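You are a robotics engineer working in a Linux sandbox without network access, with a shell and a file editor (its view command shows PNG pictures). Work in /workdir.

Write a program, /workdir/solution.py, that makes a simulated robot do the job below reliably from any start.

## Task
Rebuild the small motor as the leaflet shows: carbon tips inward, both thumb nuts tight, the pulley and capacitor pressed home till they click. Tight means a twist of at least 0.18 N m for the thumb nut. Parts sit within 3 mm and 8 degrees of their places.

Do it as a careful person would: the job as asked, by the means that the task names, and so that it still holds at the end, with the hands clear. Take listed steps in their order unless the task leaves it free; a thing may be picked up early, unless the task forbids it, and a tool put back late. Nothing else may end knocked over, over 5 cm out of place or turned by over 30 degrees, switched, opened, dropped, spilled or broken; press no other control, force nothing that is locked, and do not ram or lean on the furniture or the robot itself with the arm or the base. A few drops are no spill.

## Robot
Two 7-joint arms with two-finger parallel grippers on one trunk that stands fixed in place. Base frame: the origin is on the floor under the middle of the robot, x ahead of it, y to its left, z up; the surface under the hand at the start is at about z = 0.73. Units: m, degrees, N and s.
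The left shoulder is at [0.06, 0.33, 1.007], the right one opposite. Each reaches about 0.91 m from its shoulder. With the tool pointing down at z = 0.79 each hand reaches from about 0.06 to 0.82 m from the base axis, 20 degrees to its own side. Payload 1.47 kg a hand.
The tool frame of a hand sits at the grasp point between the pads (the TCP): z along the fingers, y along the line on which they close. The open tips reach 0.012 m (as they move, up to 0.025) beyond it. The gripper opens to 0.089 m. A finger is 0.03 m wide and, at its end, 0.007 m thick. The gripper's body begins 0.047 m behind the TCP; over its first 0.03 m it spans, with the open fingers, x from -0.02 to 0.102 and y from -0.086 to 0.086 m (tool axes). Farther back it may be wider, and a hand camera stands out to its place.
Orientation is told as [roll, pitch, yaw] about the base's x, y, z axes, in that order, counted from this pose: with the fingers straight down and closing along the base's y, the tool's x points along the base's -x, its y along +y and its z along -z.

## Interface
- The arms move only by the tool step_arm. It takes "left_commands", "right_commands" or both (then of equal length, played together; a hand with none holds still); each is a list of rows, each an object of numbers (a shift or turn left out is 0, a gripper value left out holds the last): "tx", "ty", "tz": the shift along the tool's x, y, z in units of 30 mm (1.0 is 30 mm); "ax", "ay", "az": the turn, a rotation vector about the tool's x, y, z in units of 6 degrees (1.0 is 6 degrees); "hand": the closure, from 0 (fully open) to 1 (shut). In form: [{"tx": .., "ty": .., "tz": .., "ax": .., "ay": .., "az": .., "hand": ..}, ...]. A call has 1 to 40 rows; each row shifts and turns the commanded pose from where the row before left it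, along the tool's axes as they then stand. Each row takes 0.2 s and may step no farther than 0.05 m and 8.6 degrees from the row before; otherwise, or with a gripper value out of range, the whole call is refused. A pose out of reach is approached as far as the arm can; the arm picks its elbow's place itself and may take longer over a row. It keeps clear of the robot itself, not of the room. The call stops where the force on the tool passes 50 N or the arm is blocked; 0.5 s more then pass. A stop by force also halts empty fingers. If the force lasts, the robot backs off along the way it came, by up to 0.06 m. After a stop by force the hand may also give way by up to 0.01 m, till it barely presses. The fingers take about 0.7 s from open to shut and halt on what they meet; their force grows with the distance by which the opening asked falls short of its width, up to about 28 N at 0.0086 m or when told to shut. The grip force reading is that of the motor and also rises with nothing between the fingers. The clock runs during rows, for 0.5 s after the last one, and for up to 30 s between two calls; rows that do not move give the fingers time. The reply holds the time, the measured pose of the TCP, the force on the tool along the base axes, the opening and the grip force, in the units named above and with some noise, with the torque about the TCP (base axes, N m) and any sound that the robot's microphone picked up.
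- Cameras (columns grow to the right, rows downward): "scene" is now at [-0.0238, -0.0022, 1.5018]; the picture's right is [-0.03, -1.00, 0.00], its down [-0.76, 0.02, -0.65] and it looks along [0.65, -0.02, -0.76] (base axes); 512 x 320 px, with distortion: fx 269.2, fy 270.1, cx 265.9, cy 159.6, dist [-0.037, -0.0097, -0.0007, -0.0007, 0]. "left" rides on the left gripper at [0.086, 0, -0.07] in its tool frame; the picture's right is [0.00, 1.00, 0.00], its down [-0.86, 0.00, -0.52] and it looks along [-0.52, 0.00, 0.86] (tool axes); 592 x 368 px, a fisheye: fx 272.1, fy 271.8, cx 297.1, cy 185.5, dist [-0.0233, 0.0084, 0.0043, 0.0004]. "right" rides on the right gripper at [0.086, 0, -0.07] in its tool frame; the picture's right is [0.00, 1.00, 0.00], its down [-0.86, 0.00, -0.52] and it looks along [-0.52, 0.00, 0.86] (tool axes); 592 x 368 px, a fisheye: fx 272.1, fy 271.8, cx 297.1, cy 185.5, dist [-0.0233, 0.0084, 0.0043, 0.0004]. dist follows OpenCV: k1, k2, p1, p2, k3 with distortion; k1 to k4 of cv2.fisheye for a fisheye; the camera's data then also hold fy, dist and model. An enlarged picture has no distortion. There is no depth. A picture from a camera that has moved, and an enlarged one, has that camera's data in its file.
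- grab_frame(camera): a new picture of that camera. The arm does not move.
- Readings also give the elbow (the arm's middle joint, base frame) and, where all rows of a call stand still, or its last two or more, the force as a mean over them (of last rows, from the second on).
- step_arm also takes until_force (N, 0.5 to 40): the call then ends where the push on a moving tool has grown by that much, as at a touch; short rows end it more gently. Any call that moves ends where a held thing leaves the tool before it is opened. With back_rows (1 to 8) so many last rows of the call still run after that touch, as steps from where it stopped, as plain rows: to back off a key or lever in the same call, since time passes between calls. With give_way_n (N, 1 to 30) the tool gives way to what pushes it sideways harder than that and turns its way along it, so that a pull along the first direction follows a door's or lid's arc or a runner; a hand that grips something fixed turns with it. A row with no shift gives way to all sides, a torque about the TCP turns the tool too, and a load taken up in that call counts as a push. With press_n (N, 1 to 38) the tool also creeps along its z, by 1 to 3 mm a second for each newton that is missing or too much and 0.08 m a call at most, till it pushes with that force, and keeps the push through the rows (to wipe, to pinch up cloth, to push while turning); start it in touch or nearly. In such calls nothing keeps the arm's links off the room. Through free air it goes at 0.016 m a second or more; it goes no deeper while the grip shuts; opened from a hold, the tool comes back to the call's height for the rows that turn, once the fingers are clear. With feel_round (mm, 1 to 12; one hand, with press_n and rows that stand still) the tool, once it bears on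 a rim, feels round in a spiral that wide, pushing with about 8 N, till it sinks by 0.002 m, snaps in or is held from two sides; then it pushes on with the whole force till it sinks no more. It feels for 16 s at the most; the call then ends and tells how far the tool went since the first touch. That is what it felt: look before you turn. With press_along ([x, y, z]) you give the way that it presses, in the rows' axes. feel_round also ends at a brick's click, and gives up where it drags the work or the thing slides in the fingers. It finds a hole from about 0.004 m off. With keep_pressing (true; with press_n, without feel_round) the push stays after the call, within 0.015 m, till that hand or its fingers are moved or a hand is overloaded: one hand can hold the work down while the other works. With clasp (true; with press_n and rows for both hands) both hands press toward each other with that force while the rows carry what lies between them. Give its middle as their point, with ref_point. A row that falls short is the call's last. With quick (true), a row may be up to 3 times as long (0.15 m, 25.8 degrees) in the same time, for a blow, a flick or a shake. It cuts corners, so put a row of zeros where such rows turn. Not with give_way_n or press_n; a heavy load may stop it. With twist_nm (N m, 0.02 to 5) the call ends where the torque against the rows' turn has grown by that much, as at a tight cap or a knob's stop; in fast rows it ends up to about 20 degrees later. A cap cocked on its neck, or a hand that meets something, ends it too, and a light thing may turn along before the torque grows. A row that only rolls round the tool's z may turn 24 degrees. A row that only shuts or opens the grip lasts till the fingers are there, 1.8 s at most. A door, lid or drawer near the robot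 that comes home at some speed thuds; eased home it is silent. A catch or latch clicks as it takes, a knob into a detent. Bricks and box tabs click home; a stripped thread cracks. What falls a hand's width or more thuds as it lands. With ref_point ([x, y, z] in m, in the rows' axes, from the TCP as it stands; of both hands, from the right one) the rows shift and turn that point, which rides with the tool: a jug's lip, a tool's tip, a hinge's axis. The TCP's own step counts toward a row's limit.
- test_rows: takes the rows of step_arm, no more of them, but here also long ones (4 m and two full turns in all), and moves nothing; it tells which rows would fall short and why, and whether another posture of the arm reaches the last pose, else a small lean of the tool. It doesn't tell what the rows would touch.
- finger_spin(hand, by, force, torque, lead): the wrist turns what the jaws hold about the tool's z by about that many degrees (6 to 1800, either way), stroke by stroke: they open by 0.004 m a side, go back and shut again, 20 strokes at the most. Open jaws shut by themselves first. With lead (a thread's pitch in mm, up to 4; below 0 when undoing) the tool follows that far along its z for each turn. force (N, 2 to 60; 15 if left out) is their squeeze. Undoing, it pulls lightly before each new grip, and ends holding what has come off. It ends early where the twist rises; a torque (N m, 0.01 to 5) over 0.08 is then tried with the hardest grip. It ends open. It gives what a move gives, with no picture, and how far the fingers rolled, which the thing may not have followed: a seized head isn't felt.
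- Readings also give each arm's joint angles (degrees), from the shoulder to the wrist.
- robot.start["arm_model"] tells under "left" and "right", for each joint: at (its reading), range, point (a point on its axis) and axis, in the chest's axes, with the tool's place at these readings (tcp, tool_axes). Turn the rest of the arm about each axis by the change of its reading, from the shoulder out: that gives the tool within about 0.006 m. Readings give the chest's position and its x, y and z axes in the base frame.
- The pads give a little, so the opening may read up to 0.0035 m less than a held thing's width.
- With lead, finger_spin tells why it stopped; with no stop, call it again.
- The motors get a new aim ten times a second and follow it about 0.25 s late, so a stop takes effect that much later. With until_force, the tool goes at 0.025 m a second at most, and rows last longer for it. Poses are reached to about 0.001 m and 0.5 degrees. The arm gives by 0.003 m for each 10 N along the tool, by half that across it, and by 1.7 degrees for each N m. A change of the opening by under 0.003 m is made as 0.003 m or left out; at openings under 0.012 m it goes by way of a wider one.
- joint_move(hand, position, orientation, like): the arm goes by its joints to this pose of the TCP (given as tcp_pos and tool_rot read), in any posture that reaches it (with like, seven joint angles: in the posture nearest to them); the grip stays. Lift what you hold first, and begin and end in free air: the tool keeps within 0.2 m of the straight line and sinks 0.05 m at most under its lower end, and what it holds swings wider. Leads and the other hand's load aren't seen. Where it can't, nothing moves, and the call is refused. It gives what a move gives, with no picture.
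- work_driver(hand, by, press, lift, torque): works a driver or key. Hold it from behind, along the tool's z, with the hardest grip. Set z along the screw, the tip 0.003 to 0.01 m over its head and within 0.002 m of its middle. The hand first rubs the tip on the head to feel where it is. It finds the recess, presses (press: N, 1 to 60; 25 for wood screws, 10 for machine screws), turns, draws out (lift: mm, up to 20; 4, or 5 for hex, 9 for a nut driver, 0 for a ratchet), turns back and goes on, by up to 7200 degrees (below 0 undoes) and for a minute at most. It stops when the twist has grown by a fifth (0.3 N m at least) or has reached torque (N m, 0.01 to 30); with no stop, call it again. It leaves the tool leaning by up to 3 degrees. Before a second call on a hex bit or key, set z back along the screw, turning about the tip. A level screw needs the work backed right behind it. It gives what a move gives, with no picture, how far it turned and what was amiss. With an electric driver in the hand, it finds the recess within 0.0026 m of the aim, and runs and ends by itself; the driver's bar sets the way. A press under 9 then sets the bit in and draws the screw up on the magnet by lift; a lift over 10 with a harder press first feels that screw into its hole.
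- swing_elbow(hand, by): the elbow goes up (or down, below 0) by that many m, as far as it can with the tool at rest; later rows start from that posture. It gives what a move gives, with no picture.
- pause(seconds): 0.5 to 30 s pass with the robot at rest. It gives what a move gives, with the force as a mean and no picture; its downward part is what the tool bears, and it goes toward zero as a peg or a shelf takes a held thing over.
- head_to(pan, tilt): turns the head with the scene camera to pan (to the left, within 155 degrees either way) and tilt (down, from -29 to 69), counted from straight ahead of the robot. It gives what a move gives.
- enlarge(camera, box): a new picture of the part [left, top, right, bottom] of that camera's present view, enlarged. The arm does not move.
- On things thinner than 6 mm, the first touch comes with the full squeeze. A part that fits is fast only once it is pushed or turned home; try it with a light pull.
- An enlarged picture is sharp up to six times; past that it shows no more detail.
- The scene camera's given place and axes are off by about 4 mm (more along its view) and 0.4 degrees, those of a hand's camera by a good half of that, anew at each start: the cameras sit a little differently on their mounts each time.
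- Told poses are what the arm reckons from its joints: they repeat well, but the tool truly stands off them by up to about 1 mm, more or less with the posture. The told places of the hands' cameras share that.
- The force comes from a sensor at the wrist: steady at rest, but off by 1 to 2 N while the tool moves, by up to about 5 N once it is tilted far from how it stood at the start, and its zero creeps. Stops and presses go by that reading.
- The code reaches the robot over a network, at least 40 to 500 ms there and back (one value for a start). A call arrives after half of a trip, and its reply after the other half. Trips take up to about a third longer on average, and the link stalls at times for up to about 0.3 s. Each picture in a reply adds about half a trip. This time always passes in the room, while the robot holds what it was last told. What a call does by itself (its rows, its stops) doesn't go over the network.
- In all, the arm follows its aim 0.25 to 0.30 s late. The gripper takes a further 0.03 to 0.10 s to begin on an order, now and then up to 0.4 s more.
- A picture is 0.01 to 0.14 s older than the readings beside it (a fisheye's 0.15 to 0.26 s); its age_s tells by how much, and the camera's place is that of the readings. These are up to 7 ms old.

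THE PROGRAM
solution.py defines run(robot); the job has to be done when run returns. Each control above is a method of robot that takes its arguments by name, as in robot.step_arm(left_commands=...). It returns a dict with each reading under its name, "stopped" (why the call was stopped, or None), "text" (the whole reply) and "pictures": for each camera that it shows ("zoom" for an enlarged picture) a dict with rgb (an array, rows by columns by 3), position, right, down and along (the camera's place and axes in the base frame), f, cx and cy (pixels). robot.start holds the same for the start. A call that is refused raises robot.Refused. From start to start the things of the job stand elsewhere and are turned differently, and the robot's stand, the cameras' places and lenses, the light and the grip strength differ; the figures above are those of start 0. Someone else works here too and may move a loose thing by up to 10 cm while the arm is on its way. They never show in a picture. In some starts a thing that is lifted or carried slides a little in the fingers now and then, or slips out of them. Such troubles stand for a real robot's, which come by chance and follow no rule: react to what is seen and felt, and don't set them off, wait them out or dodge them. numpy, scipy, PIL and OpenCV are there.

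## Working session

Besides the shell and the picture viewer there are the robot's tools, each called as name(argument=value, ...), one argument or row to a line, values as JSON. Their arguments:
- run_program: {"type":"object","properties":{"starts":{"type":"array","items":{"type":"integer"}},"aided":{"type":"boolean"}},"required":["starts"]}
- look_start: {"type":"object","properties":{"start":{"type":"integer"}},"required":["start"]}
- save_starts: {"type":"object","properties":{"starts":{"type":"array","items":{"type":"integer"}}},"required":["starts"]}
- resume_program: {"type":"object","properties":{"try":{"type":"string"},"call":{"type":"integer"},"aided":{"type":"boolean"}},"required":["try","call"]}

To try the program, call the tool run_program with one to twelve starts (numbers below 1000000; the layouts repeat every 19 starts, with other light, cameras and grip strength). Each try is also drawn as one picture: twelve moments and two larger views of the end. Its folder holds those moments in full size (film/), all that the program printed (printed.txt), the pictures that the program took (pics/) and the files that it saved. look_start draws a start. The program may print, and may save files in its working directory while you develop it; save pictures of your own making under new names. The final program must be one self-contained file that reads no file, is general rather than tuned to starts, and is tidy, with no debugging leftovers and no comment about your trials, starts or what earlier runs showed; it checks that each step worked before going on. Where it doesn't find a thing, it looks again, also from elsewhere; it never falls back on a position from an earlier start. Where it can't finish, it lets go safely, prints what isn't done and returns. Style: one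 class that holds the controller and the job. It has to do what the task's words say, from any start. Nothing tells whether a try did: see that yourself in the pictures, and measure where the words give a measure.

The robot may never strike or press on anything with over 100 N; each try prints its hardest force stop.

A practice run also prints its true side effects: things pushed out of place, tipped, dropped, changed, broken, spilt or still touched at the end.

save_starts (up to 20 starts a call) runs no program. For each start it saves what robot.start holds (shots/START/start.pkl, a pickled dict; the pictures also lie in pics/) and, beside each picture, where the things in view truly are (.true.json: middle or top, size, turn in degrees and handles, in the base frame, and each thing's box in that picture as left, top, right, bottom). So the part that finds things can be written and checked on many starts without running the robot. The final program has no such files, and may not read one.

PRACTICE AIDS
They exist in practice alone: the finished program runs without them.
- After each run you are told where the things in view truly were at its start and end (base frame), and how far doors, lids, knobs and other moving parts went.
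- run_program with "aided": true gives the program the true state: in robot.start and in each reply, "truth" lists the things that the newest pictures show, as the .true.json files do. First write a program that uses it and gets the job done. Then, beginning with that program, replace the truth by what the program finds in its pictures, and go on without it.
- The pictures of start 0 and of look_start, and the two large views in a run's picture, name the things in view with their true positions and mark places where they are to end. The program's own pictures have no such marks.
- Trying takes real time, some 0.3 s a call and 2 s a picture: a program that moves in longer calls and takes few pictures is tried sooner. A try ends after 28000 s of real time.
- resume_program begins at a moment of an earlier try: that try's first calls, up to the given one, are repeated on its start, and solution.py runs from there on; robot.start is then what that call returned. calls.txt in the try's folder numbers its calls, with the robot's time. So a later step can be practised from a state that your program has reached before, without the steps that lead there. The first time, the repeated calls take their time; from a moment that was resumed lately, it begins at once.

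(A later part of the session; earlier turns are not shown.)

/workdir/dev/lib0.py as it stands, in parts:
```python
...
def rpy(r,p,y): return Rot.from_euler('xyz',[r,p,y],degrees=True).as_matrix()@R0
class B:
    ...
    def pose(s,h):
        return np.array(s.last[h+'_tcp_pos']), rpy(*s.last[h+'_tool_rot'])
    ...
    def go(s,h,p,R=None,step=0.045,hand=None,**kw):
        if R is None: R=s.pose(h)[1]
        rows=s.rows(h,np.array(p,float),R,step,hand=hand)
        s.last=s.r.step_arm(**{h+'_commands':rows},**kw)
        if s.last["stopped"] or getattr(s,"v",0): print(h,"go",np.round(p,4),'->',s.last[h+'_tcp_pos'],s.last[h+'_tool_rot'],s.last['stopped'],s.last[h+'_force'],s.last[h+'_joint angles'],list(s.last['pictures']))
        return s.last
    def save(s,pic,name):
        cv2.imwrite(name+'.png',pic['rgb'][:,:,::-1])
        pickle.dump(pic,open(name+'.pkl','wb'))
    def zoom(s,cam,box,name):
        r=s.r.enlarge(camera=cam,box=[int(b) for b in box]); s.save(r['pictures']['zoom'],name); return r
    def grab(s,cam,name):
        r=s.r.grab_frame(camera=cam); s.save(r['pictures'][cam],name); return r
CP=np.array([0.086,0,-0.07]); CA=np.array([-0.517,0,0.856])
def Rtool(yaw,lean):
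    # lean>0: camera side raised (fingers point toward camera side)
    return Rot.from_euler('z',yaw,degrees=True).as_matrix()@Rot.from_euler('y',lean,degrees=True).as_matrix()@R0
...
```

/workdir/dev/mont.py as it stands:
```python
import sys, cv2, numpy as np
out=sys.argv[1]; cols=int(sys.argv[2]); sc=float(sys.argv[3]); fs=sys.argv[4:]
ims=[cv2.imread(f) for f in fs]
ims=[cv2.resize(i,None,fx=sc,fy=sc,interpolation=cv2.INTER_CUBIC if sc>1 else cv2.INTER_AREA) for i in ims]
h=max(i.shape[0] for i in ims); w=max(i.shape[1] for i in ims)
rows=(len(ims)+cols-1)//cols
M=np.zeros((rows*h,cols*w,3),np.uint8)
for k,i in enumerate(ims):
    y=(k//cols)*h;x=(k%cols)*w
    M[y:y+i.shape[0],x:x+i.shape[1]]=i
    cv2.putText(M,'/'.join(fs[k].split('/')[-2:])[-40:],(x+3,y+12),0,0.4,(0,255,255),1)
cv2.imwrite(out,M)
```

run_program(
  starts=[0],
  aided=true,
)

```text
start 0: the program ran to its end; ended at 167 s after 115 calls; force stops 0; side effects: none; picture: runs/005_start0/film.png
truly, at the start (base frame, m): ball bearing middle [0.518, 0.108, 0.734], turned -177.0 degrees; ball bearing middle [0.519, -0.193, 0.745], turned -19.0 degrees; brush plate middle [0.54, 0.32, 0.751], turned -90.0 degrees; brush holder middle [0.453, 0.243, 0.747], turned -115.0 degrees; brush holder middle [0.617, 0.294, 0.747], turned -164.0 degrees; spacer sleeve middle [0.653, 0.414, 0.736], turned 0.0 degrees; spacer sleeve middle [0.469, 0.279, 0.754], turned 172.0 degrees; spacer sleeve middle [0.475, -0.157, 0.754], turned -131.0 degrees; spacer sleeve middle [0.561, -0.147, 0.754], turned -105.0 degrees; small stator middle [0.721, 0.29, 0.762], turned -169.0 degrees; wound rotor middle [0.739, -0.289, 0.8], turned -25.0 degrees; cooling fan middle [0.664, -0.344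, 0.748], turned -91.0 degrees; bearing bracket middle [0.563, -0.304, 0.753], turned 91.0 degrees; washer middle [0.529, -0.241, 0.748], turned -91.0 degrees; washer middle [0.528, -0.291, 0.748], turned -91.0 degrees; thumb nut middle [0.469, -0.231, 0.747], turned 105.0 degrees
truly, at the end (base frame, m): ball bearing middle [0.518, 0.108, 0.734], turned -177.0 degrees; ball bearing middle [0.519, -0.193, 0.745], turned -19.0 degrees; brush plate middle [0.54, 0.32, 0.751], turned -90.0 degrees; brush holder middle [0.453, 0.243, 0.747], turned -115.0 degrees; brush holder middle [0.617, 0.294, 0.747], turned -164.0 degrees; spacer sleeve middle [0.653, 0.414, 0.736], turned 0.0 degrees; spacer sleeve middle [0.469, 0.279, 0.754], turned 172.0 degrees; spacer sleeve middle [0.475, -0.157, 0.754], turned -131.0 degrees; spacer sleeve middle [0.561, -0.147, 0.754], turned -105.0 degrees; small stator middle [0.721, 0.29, 0.762], turned -169.0 degrees; wound rotor middle [0.739, -0.289, 0.8], turned -25.0 degrees; cooling fan middle [0.664, -0.344, 0.748], turned -91.0 degrees; bearing bracket middle [0.563, -0.304, 0.753], turned 91.0 degrees; washer middle [0.529, -0.241, 0.748], turned -91.0 degrees; washer middle [0.528, -0.291, 0.748], turned -91.0 degrees; thumb nut middle [0.469, -0.231, 0.747], turned 105.0 degrees
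 0.1626933 ]
[('ball bearing', [0.518, 0.108, 0.734], [0.03, 0.03, 0.009], -177.0, 0), ('ball bearing', [0.519, -0.193, 0.745], [0.03, 0.03, 0.009], -19.0, 6), ('brush plate', [0.54, 0.32, 0.751], [0.1, 0.092, 0.009], -90.0, 0), ('brush holder', [0.453, 0.243, 0.747], [0.012, 0.03, 0.017], -115.0, 0), ('brush holder', [0.617, 0.294, 0.747], [0.012, 0.03, 0.017], -164.0, 0), ('spacer sleeve', [0.653, 0.414, 0.736], [0.014, 0.014, 0.03], 0.0, 90), ('spacer sleeve', [0.469, 0.279, 0.754], [0.014, 0.014, 0.03], 172.0, 0), ('spacer sleeve', [0.475, -0.157, 0.754], [0.014, 0.014, 0.03], -131.0, 0), ('spacer sleeve', [0.561, -0.147, 0.754], [0.014, 0.014, 0.03], -105.0, 0), ('small stator', [0.721, 0.29, 0.762], [0.096, 0.058, 0.046], -169.0, 0), ('wound rotor', [0.739, -0.289, 0.8], [0.039, 0.039, 0.141], -25.0, 0), ('cooling fan', [0.664, -0.344, 0.748], [0.054, 0.054, 0.011], -91.0, 0), ('bearing bracket', [0.563, -0.304, 0.753], [0.102, 0.044, 0.013], 91.0, 21), ('washer', [0.529, -0.241, 0.748], [0.02, 0.02, 0.002], -91.0, 0), ('washer', [0.528, -0.291, 0.748], [0.02, 0.02, 0.002], -91.0, 0), ('thumb nut', [0.469, -0.231, 0.747], [0.026, 0.025, 0.016], 105.0, 0)]
SHORT cap_o [-0.01946259  0.01002839  0.14654245]
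SHORT rot_o2 [-0.03479884  0.03491336  0.11248909]
SHORT fan_top [-0.01057563  0.006       0.1431933 ]
[('ball bearing', [0.518, 0.108, 0.734], [0.03, 0.03, 0.009], -177.0, 0), ('ball bearing', [0.519, -0.193, 0.745], [0.03, 0.03, 0.009], -19.0, 6), ('brush plate', [0.54, 0.32, 0.751], [0.1, 0.092, 0.009], -90.0, 0), ('brush holder', [0.453, 0.243, 0.747], [0.012, 0.03, 0.017], -115.0, 0), ('brush holder', [0.617, 0.294, 0.747], [0.012, 0.03, 0.017], -164.0, 0), ('spacer sleeve', [0.653, 0.414, 0.736], [0.014, 0.014, 0.03], 0.0, 90), ('spacer sleeve', [0.469, 0.279, 0.754], [0.014, 0.014, 0.03], 172.0, 0), ('spacer sleeve', [0.475, -0.157, 0.754], [0.014, 0.014, 0.03], -131.0, 0), ('spacer sleeve', [0.561, -0.147, 0.754], [0.014, 0.014, 0.03], -105.0, 0), ('small stator', [0.721, 0.29, 0.762], [0.096, 0.058, 0.046], -169.0, 0), ('wound rotor', [0.739, -0.289, 0.8], [0.039, 0.039, 0.141], -25.0, 0), ('cooling fan', [0.664, -0.344, 0.748], [0.054, 0.054, 0.011], -91.0, 0), ('bearing bracket', [0.563, -0.304, 0.753], [0.102, 0.044, 0.013], 91.0, 21), ('washer', [0.529, -0.241, 0.748], [0.02, 0.02, 0.002], -91.0, 0), ('washer', [0.528, -0.291, 0.748], [0.02, 0.02, 0.002], -91.0, 0), ('thumb nut', [0.469, -0.231, 0.747], [0.026, 0.025, 0.016], 105.0, 0)]
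```

```bash
cd /workdir; d=runs/005_start0; cut -c1-420 $d/printed.txt | grep -v "^\[(" | head -30; python3 dev/mont.py /tmp/m.png 2 1.3 $d/b_top.png $d/b_front.png $d/b_front2.png $d/b_side.png; python3 dev/mont.py /tmp/m2.png 3 1 $d/plate_top.png $d/plate_obl.png $d/hold_top.png $d/hold_o1.png $d/hold_o2.png $d/stat_top.png $d/stat_o1.png $d/stat_o2.png $d/bear_top.png $d/bear_o.png $d/slv_top.png $d/slv_o.png
```

```text
SHORT b_top [-0.06850168  0.0463      0.06139212]
2.65 times; it has an f, cx and cy of its own {'position': array([0.5292, 0.0469, 1.0881]), 'right': array([ 2.8e-03,  1.0e+00, -6.0e-04]), 'down': array([ 0.9843, -0.0027,  0.1765]), 'along': array([ 0.1765, -0.0011, -0.9843]), 'f': 721.4, 'cx': 297.8, 'cy': 299.0, 'age_s': 0.173, 'tcp': (array([0.5835, 0.0463, 0.9921]), array([[-9.34203051e-01,  1.74532837e-03, -3.56737456e-01],
       [ 1.63049357e-03,  9.99998477e-01,  6.22624949e-04],
       [ 3.56737999e-01,  0.00000000e+00, -9.34204474e-01]])), 'hand': 'left'} (592, 592, 3)
SHORT b_side [-0.0118     -0.03106489  0.04744014]
SHORT hold_top [-0.00829846  0.0012      0.0438934 ]
SHORT hold_o2 [-0.00046029 -0.0023826   0.16555636]
SHORT stat_top [-0.06682997  0.0073      0.12619311]
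SHORT stat_o2 [-0.01229547 -0.01715693  0.14020531]
SHORT cap_top [-0.11667563  0.0416      0.1626933 ]
SHORT cap_o [-0.01946259  0.01002839  0.14654245]
SHORT rot_o2 [-0.03479884  0.03491336  0.11248909]
SHORT fan_top [-0.01057563  0.006       0.1431933 ]
```

View /tmp/m.png

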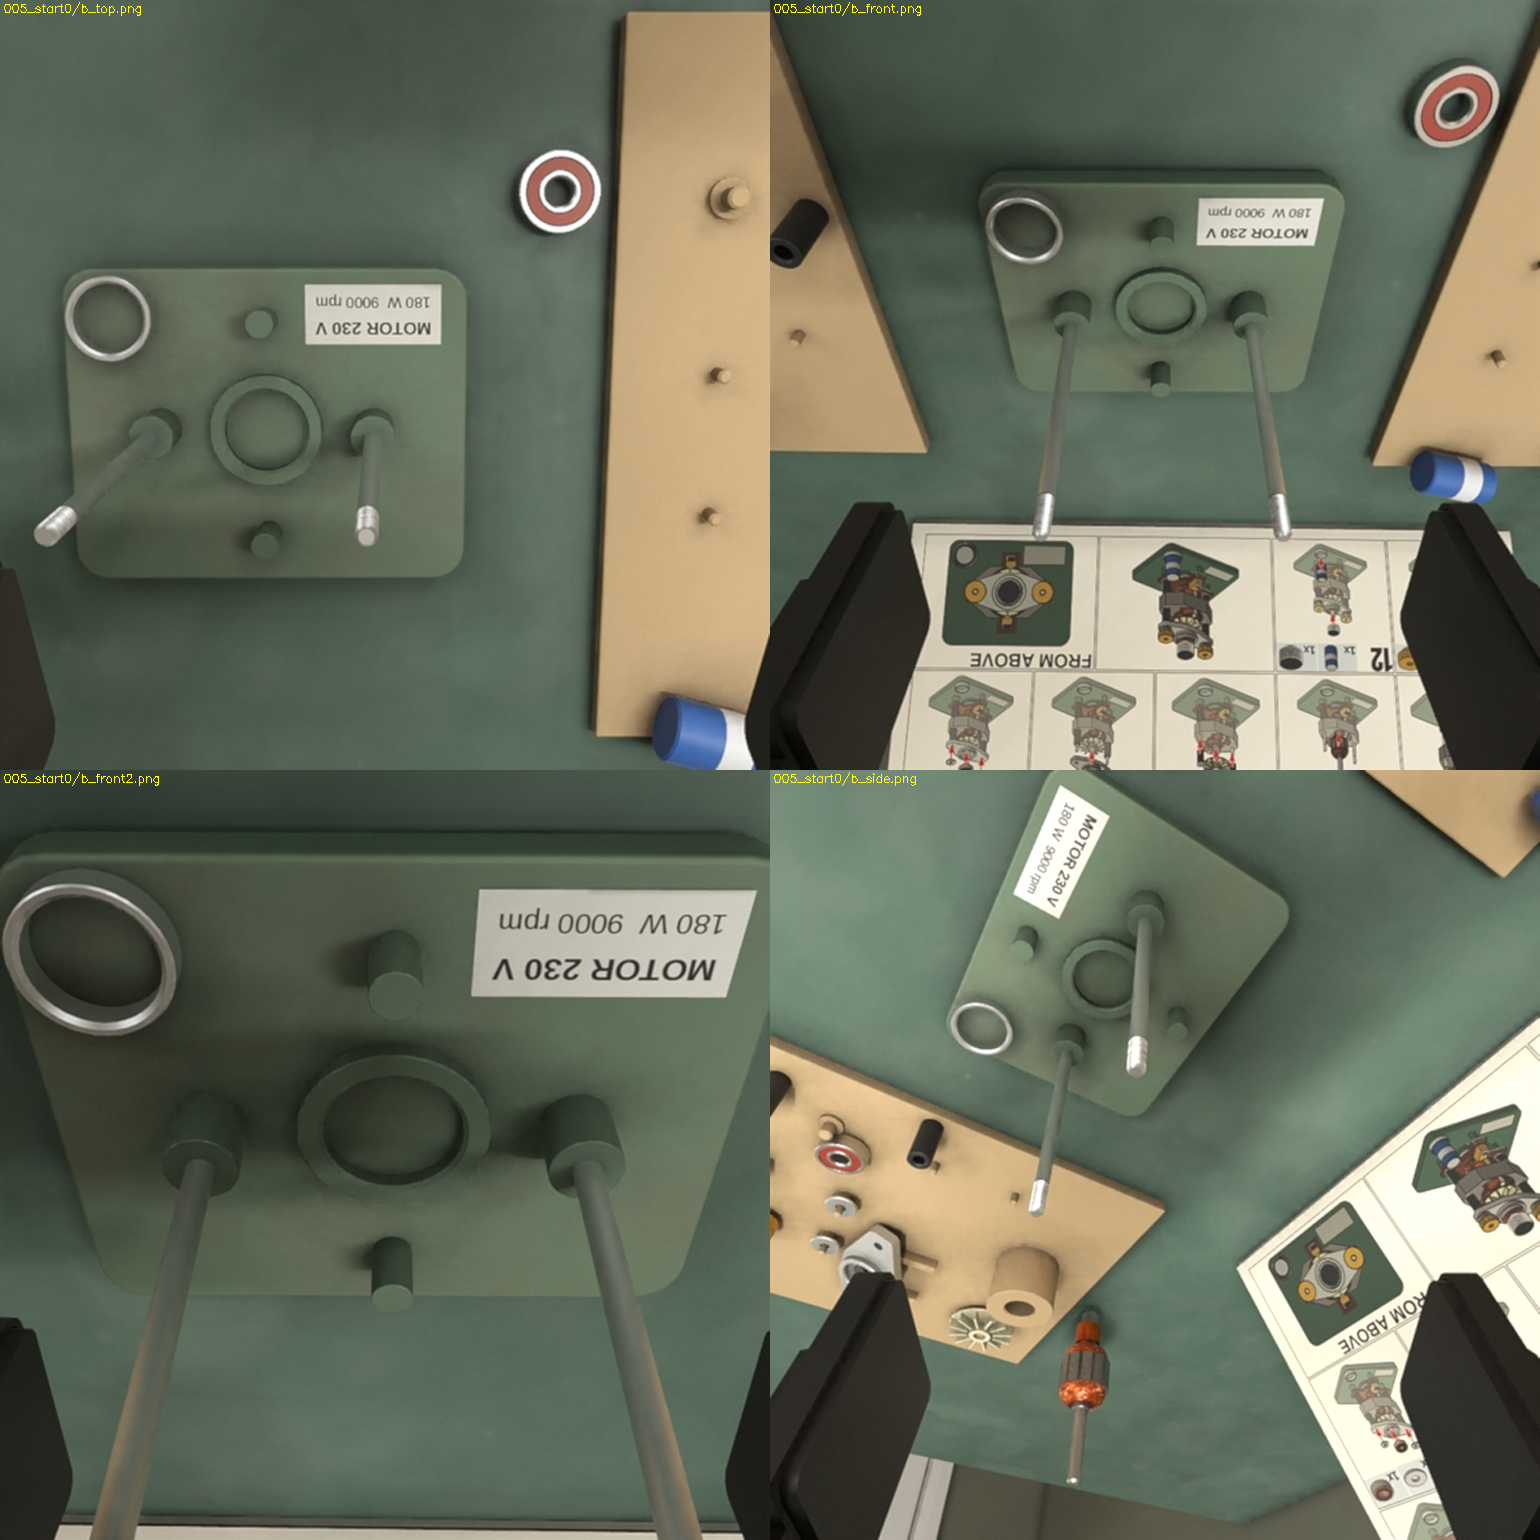

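View /tmp/m2.png

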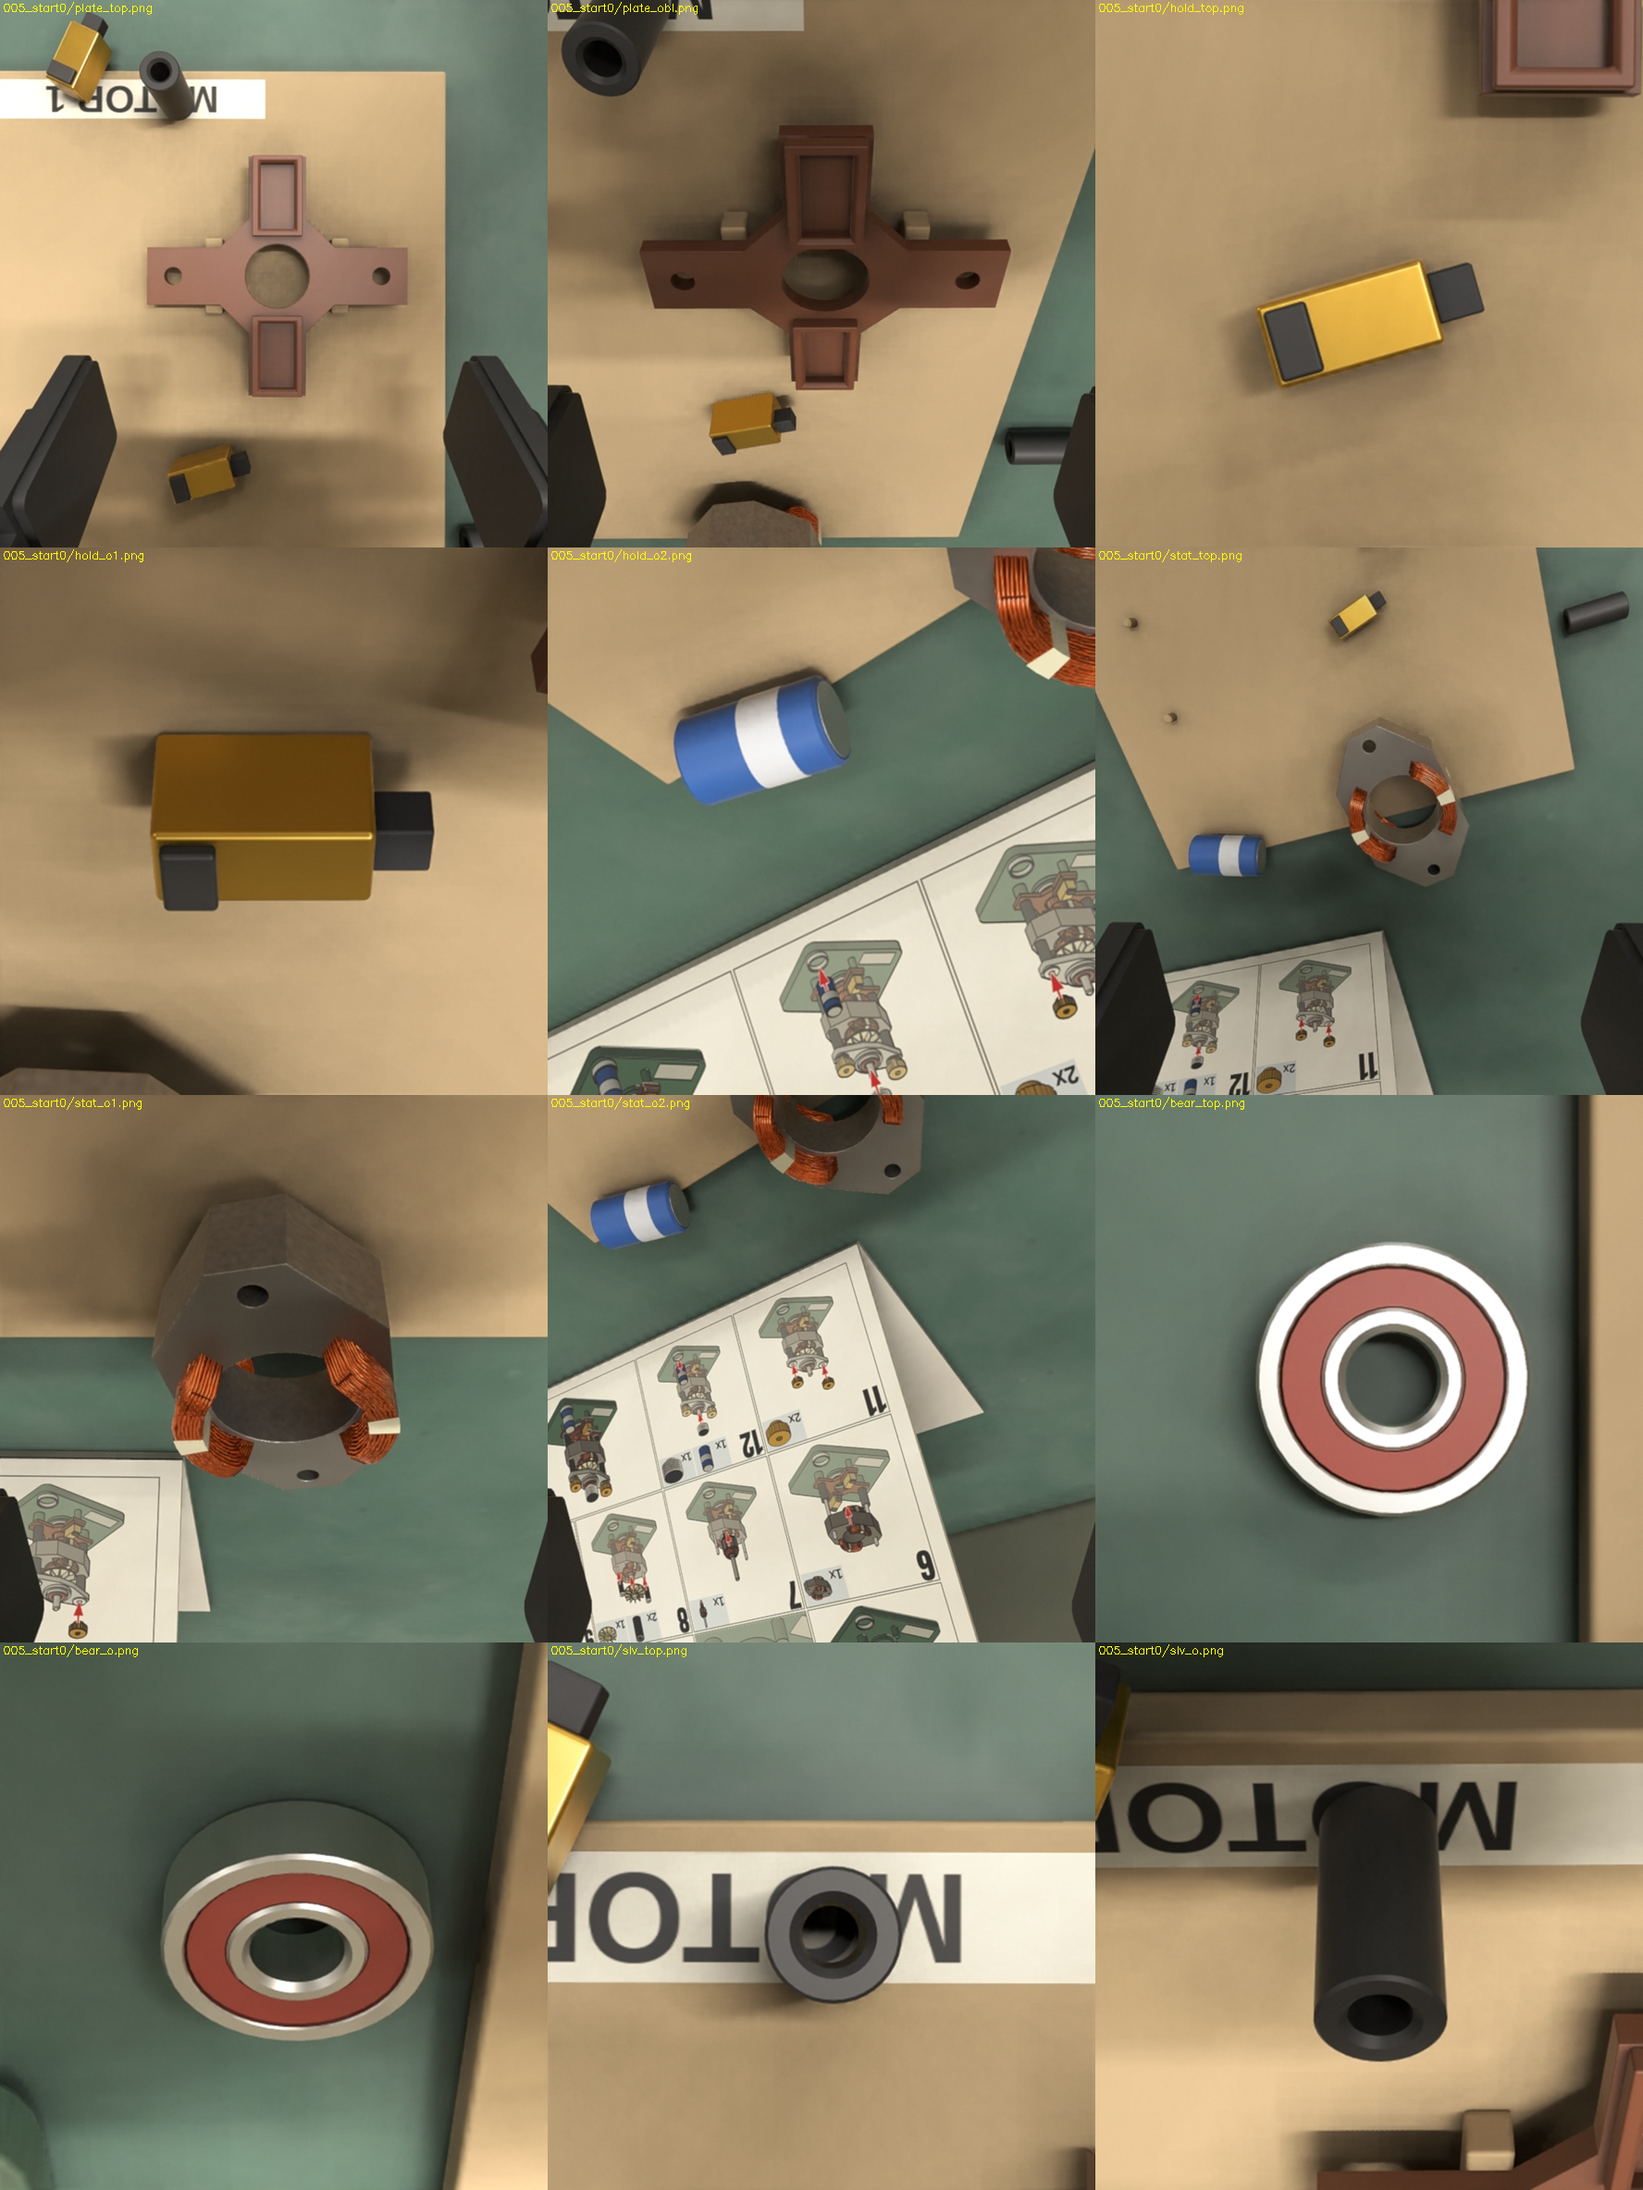

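```bash
cd /workdir; d=runs/005_start0; python3 dev/mont.py /tmp/m2.png 4 0.7 $d/rot_o.png $d/rot_o2.png $d/fan_top.png $d/fan_o.png $d/brk_top.png $d/brk_o.png $d/wash_top.png $d/wash_o.png $d/nut_top.png $d/nut_o.png $d/pul_top.png $d/pul_o.png; ls -ld --time-style=full-iso runs/*; ls -l --time-style=full-iso solution.py runs/004_start1/solution.py
```

```text
drwxr-xr-x 3 agent agent 4096 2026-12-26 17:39:17.494682237 +0000 runs/002_start1
drwxr-xr-x 4 agent agent 4096 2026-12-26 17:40:58.258677712 +0000 runs/003_start0
drwxr-xr-x 4 agent agent 4096 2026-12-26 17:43:25.986671077 +0000 runs/004_start0
drwxr-xr-x 4 agent agent 4096 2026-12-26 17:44:06.470669259 +0000 runs/004_start1
drwxr-xr-x 4 agent agent 4096 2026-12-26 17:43:33.298670749 +0000 runs/004_start10
drwxr-xr-x 4 agent agent 4096 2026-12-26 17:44:15.966668833 +0000 runs/004_start11
drwxr-xr-x 4 agent agent 4096 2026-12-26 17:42:52.010672603 +0000 runs/004_start2
drwxr-xr-x 4 agent agent 4096 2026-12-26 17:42:52.718672571 +0000 runs/004_start3
drwxr-xr-x 4 agent agent 4096 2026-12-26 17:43:35.466670652 +0000 runs/004_start4
drwxr-xr-x 4 agent agent 4096 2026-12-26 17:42:49.918672697 +0000 runs/004_start5
drwxr-xr-x 4 agent agent 4096 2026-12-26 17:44:16.010668831 +0000 runs/004_start6
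drwxr-xr-x 4 agent agent 4096 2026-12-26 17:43:33.350670747 +0000 runs/004_start7
drwxr-xr-x 4 agent agent 4096 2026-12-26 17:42:57.374672362 +0000 runs/004_start8
drwxr-xr-x 4 agent agent 4096 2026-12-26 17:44:12.878668971 +0000 runs/004_start9
drwxr-xr-x 4 agent agent 4096 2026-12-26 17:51:46.322648608 +0000 runs/005_start0
-rw-r--r-- 1 agent agent 2450 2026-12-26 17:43:47.719688447 +0000 runs/004_start1/solution.py
-rw-r--r-- 1 agent agent 5458 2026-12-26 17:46:05.005612010 +0000 solution.py
```

View /tmp/m2.png

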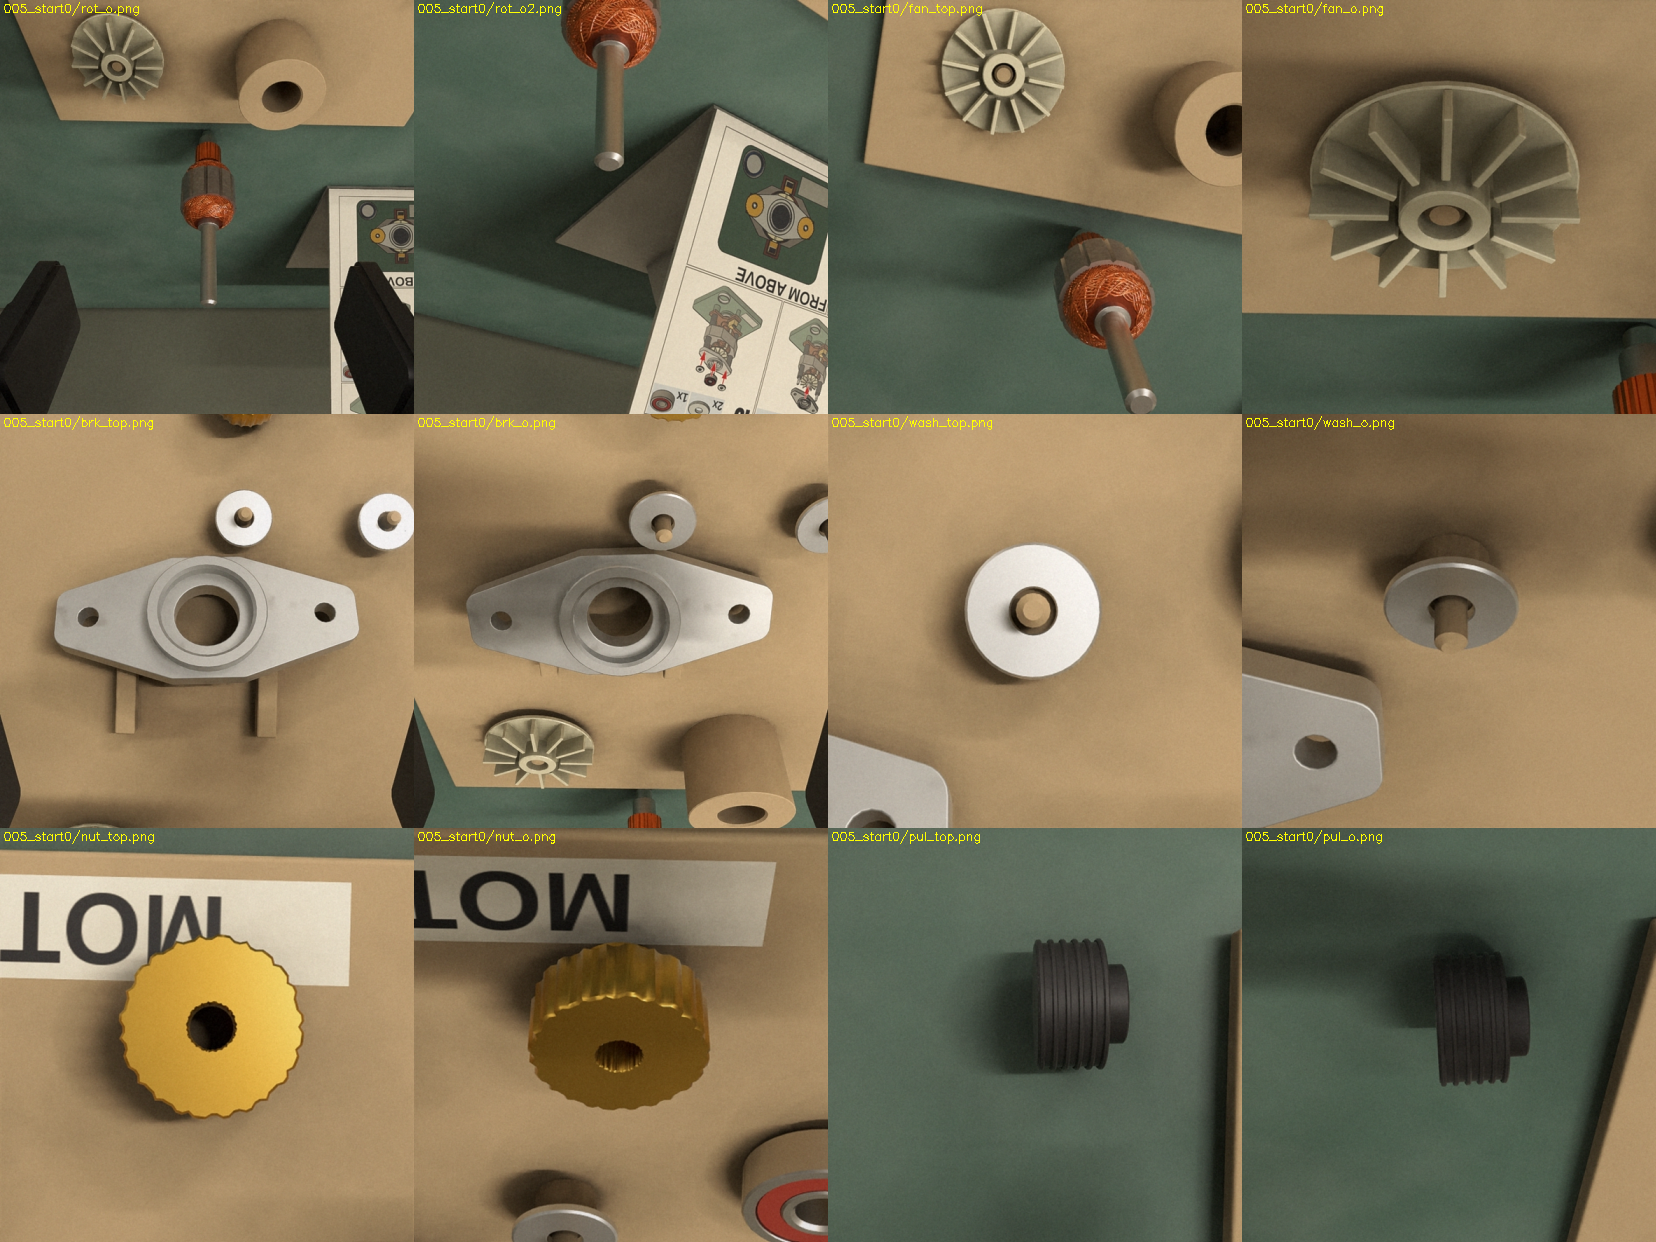

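```bash
cd /workdir; cat dev/lib0.py > solution.py; cat >> solution.py <<'EOF'
import time
def run(robot):
    b=B(robot)
    t0=time.time()
    b.go('right',[0.45,-0.25,1.05],rpy(0,0,0))
    b.go('left',[0.45,0.16,0.90],rpy(0,0,0))
    # right camera looks along +y, horizontally
    R=Rtool(90,-50); P=np.array([0.45,0.16,0.97]); p=P-0.36*(R@CA)-R@CP
    b.go('right',p,R); print(b.pose('right')[0]-p, time.time()-t0,b.last['t'])
    k=0
    for yaw in (0,-90):
        b.go('left',[0.45,0.16,0.90],rpy(0,0,yaw))
        for hand in ((0,0.65,1) if yaw else (0.65,)):
            b.last=robot.step_arm(left_commands=[{'hand':hand}]); b.last=robot.pause(seconds=0.5)
            print(yaw,hand,b.last['left_grip_width'],b.last['left_grasp_force'],time.time()-t0,b.last['t'])
            r=b.zoom('right',[297-130,185-130,297+130,185+130],'g%d'%k); print(time.time()-t0)
            pic=r['pictures']['zoom']; pic['tcp']=b.pose('left'); pic['w']=b.last['left_grip_width']; b.save(pic,'g%d'%k); k+=1
    b.go('left',[0.45,0.16,0.90],rpy(0,0,0))
    for hand in (0,0.2,0.4,0.5,0.6,0.7,0.8,0.9,1):
        b.last=robot.step_arm(left_commands=[{'hand':hand}])
        print(hand,b.last['left_grip_width'],b.last['left_grasp_force'],time.time()-t0,b.last['t'])
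        if hand in (0,0.4,0.6,0.8,1):
            r=b.zoom('left',[297-135,97,297+135,367],'f%d'%(hand*10))
            pic=r['pictures']['zoom']; pic['tcp']=b.pose('left'); pic['w']=b.last['left_grip_width']; b.save(pic,'f%d'%(hand*10))
    r=robot.test_rows(left_commands=[{'tx':-15,'az':5}]); print({k:v for k,v in r.items() if k!='truth'})
    r=robot.test_rows(left_commands=[{'tx':-1,'az':5}]); print({k:v for k,v in r.items() if k!='truth'})
    print(time.time()-t0)
    b.last=robot.pause(seconds=20); print('pause20',time.time()-t0)
    r=b.zoom('left',[250,200,350,240],'wide'); print(r['text'],r['pictures']['zoom']['rgb'].shape,time.time()-t0)
    r=b.zoom('left',[500,200,560,260],'off'); print(r['text'],{k:v for k,v in r['pictures']['zoom'].items() if k!='rgb'},time.time()-t0)
    r=b.grab('left','full'); print(time.time()-t0)
EOF
```

```text
(no output)
```

run_program(
  starts=[0],
)

```text
start 0: the program ran to its end; ended at 60 s after 38 calls; force stops 0; side effects: none; picture: runs/006_start0/film.png
truly, at the start (base frame, m): ball bearing middle [0.518, 0.108, 0.734], turned -177.0 degrees; ball bearing middle [0.519, -0.193, 0.745], turned -19.0 degrees; brush plate middle [0.54, 0.32, 0.751], turned -90.0 degrees; brush holder middle [0.453, 0.243, 0.747], turned -115.0 degrees; brush holder middle [0.617, 0.294, 0.747], turned -164.0 degrees; spacer sleeve middle [0.653, 0.414, 0.736], turned 0.0 degrees; spacer sleeve middle [0.469, 0.279, 0.754], turned 172.0 degrees; spacer sleeve middle [0.475, -0.157, 0.754], turned -131.0 degrees; spacer sleeve middle [0.561, -0.147, 0.754], turned -105.0 degrees; small stator middle [0.721, 0.29, 0.762], turned -169.0 degrees; wound rotor middle [0.739, -0.289, 0.8], turned -25.0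 degrees; cooling fan middle [0.664, -0.344, 0.748], turned -91.0 degrees; bearing bracket middle [0.563, -0.304, 0.753], turned 91.0 degrees; washer middle [0.529, -0.241, 0.748], turned -91.0 degrees; washer middle [0.528, -0.291, 0.748], turned -91.0 degrees; thumb nut middle [0.469, -0.231, 0.747], turned 105.0 degrees
truly, at the end (base frame, m): ball bearing middle [0.518, 0.108, 0.734], turned -177.0 degrees; ball bearing middle [0.519, -0.193, 0.745], turned -19.0 degrees; brush plate middle [0.54, 0.32, 0.751], turned -90.0 degrees; brush holder middle [0.453, 0.243, 0.747], turned -115.0 degrees; brush holder middle [0.617, 0.294, 0.747], turned -164.0 degrees; spacer sleeve middle [0.653, 0.414, 0.736], turned 0.0 degrees; spacer sleeve middle [0.469, 0.279, 0.754], turned 172.0 degrees; spacer sleeve middle [0.475, -0.157, 0.754], turned -131.0 degrees; spacer sleeve middle [0.561, -0.147, 0.754], turned -105.0 degrees; small stator middle [0.721, 0.29, 0.762], turned -169.0 degrees; wound rotor middle [0.739, -0.289, 0.8], turned -25.0 degrees; cooling fan middle [0.664, -0.344, 0.748], turned -91.0 degrees; bearing bracket middle [0.563, -0.304, 0.753], turned 91.0 degrees; washer middle [0.529, -0.241, 0.748], turned -91.0 degrees; washer middle [0.528, -0.291, 0.748], turned -91.0 degrees; thumb nut middle [0.469, -0.231, 0.747], turned 105.0 degrees
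[-0.0007     -0.03010296  0.00131007] 7.729421615600586 6.2
0 0.65 0.0304 0.0 12.799238443374634 9.7
16.05644392967224
-90 0 0.0884 0.0 25.70354151725769 16.1
27.84079647064209
-90 0.65 0.0316 0.1 30.250545978546143 19.1
32.89427828788757
-90 1 0.0 23.1 36.50847148895264 21.9
38.46655821800232
0 0.0888 0.1 45.110440254211426 26.5
0.2 0.0708 0.2 48.34140205383301 28.1
0.4 0.0528 0.0 49.53706431388855 29.2
0.5 0.044 0.0 53.18980669975281 30.8
0.6 0.036 0.1 55.46106481552124 31.9
0.7 0.0268 0.0 59.00855898857117 33.5
0.8 0.018 0.2 60.609973430633545 34.6
0.9 0.008 0.1 64.0774073600769 36.1
1 0.0 22.5 66.28974795341492 37.3
{'stopped': None, 'text': 'left hand would fall short: row 1 (row 1: joint 1 at its end (1 is at the shoulder); short by 0.156 m and 10.0 degrees; no clear posture reaches the last pose from here)', 'left hand would fall short': 'row 1 (row 1: joint 1 at its end (1 is at the shoulder); short by 0.156 m and 10.0 degrees; no clear posture reaches the last pose from here)', 'pictures': {}}
{'stopped': None, 'text': 'every row is in reach', 'every row is in reach': '', 'pictures': {}}
69.6825180053711
pause20 95.84024620056152
5.76 times; it has an f, cx and cy of its own (592, 592, 3) 98.12185406684875
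3.58 times; it has an f, cx and cy of its own {'position': array([0.3644, 0.1598, 0.9695]), 'right': array([-3.5e-03,  1.0e+00, -8.0e-04]), 'down': array([0.8541, 0.0034, 0.5203]), 'along': array([ 0.5203,  0.0011, -0.8541]), 'f': 973.5, 'cx': -913.8, 'cy': 49.7, 'age_s': 0.16} 99.923659324646
102.14560627937317
```

```bash
cd /workdir; cat > dev/rect.py <<'EOF'
import numpy as np, cv2, pickle
def rect(pic,O,U,V,ur,vr,res,grid=10):
    us=np.arange(ur[0],ur[1],res); vs=np.arange(vr[0],vr[1],res)
    uu,vv=np.meshgrid(us,vs)
    P=np.array(O)+uu[...,None]*np.array(U)/1000+vv[...,None]*np.array(V)/1000-pic['position']
    z=P@pic['along']
    x=pic['cx']+pic['f']*(P@pic['right'])/z; y=pic['cy']+pic['f']*(P@pic['down'])/z
    im=cv2.remap(pic['rgb'][:,:,::-1].copy(),x.astype('f4'),y.astype('f4'),cv2.INTER_CUBIC)
    im=(255*(im/255.)**0.65).astype('u1')
    ov=im.copy()
    for u in range(int(np.ceil(ur[0]/grid)*grid),int(ur[1]),grid):
        a=int(round((u-ur[0])/res)); cv2.line(ov,(a,0),(a,im.shape[0]),(0,255,255) if u else (0,0,255),1)
    for v in range(int(np.ceil(vr[0]/grid)*grid),int(vr[1]),grid):
        a=int(round((v-vr[0])/res)); cv2.line(ov,(0,a),(im.shape[1],a),(0,255,255) if v else (0,0,255),1)
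    im=cv2.addWeighted(im,0.7,ov,0.3,0)
    for u in range(int(np.ceil(ur[0]/grid/2)*grid*2),int(ur[1]),grid*2):
        cv2.putText(im,str(u),(int((u-ur[0])/res)-8,10),0,0.35,(255,255,0),1)
    for v in range(int(np.ceil(vr[0]/grid)*grid),int(vr[1]),grid):
        cv2.putText(im,str(v),(0,int((v-vr[0])/res)+4),0,0.35,(255,255,0),1)
    return im
def load(f): return pickle.load(open(f,'rb'))
EOF
cat > /tmp/a.py <<'EOF'
import sys; sys.path.insert(0,'dev')
from rect import *
d='runs/006_start0/'
ims=[]
for k in range(4):
    p=load(d+'g%d.pkl'%k); t,R=p['tcp']
    ims.append(rect(p,t,R[:,0] if k==0 else R[:,1],R[:,2],(-70,130) if k==0 else (-100,100),(-170,40),0.3))
cv2.imwrite('/tmp/m.png',np.vstack([np.hstack(ims[:2]),np.hstack(ims[2:])]))
EOF
python3 /tmp/a.py; cut -c1-700 runs/006_start0/printed.txt
```

```text
[-0.0007     -0.03010296  0.00131007] 7.729421615600586 6.2
0 0.65 0.0304 0.0 12.799238443374634 9.7
16.05644392967224
-90 0 0.0884 0.0 25.70354151725769 16.1
27.84079647064209
-90 0.65 0.0316 0.1 30.250545978546143 19.1
32.89427828788757
-90 1 0.0 23.1 36.50847148895264 21.9
38.46655821800232
0 0.0888 0.1 45.110440254211426 26.5
0.2 0.0708 0.2 48.34140205383301 28.1
0.4 0.0528 0.0 49.53706431388855 29.2
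0.5 0.044 0.0 53.18980669975281 30.8
0.6 0.036 0.1 55.46106481552124 31.9
0.7 0.0268 0.0 59.00855898857117 33.5
0.8 0.018 0.2 60.609973430633545 34.6
0.9 0.008 0.1 64.0774073600769 36.1
1 0.0 22.5 66.28974795341492 37.3
{'stopped': None, 'text': 'left hand would fall short: row 1 (row 1: joint 1 at its end (1 is at the shoulder); short by 0.156 m and 10.0 degrees; no clear posture reaches the last pose from here)', 'left hand would fall short': 'row 1 (row 1: joint 1 at its end (1 is at the shoulder); short by 0.156 m and 10.0 degrees; no clear posture reaches the last pose from here)', 'pictures': {}}
{'stopped': None, 'text': 'every row is in reach', 'every row is in reach': '', 'pictures': {}}
69.6825180053711
pause20 95.84024620056152
5.76 times; it has an f, cx and cy of its own (592, 592, 3) 98.12185406684875
3.58 times; it has an f, cx and cy of its own {'position': array([0.3644, 0.1598, 0.9695]), 'right': array([-3.5e-03,  1.0e+00, -8.0e-04]), 'down': array([0.8541, 0.0034, 0.5203]), 'along': array([ 0.5203,  0.0011, -0.8541]), 'f': 973.5, 'cx': -913.8, 'cy': 49.7, 'age_s': 0.16} 99.923659324646
102.14560627937317
```

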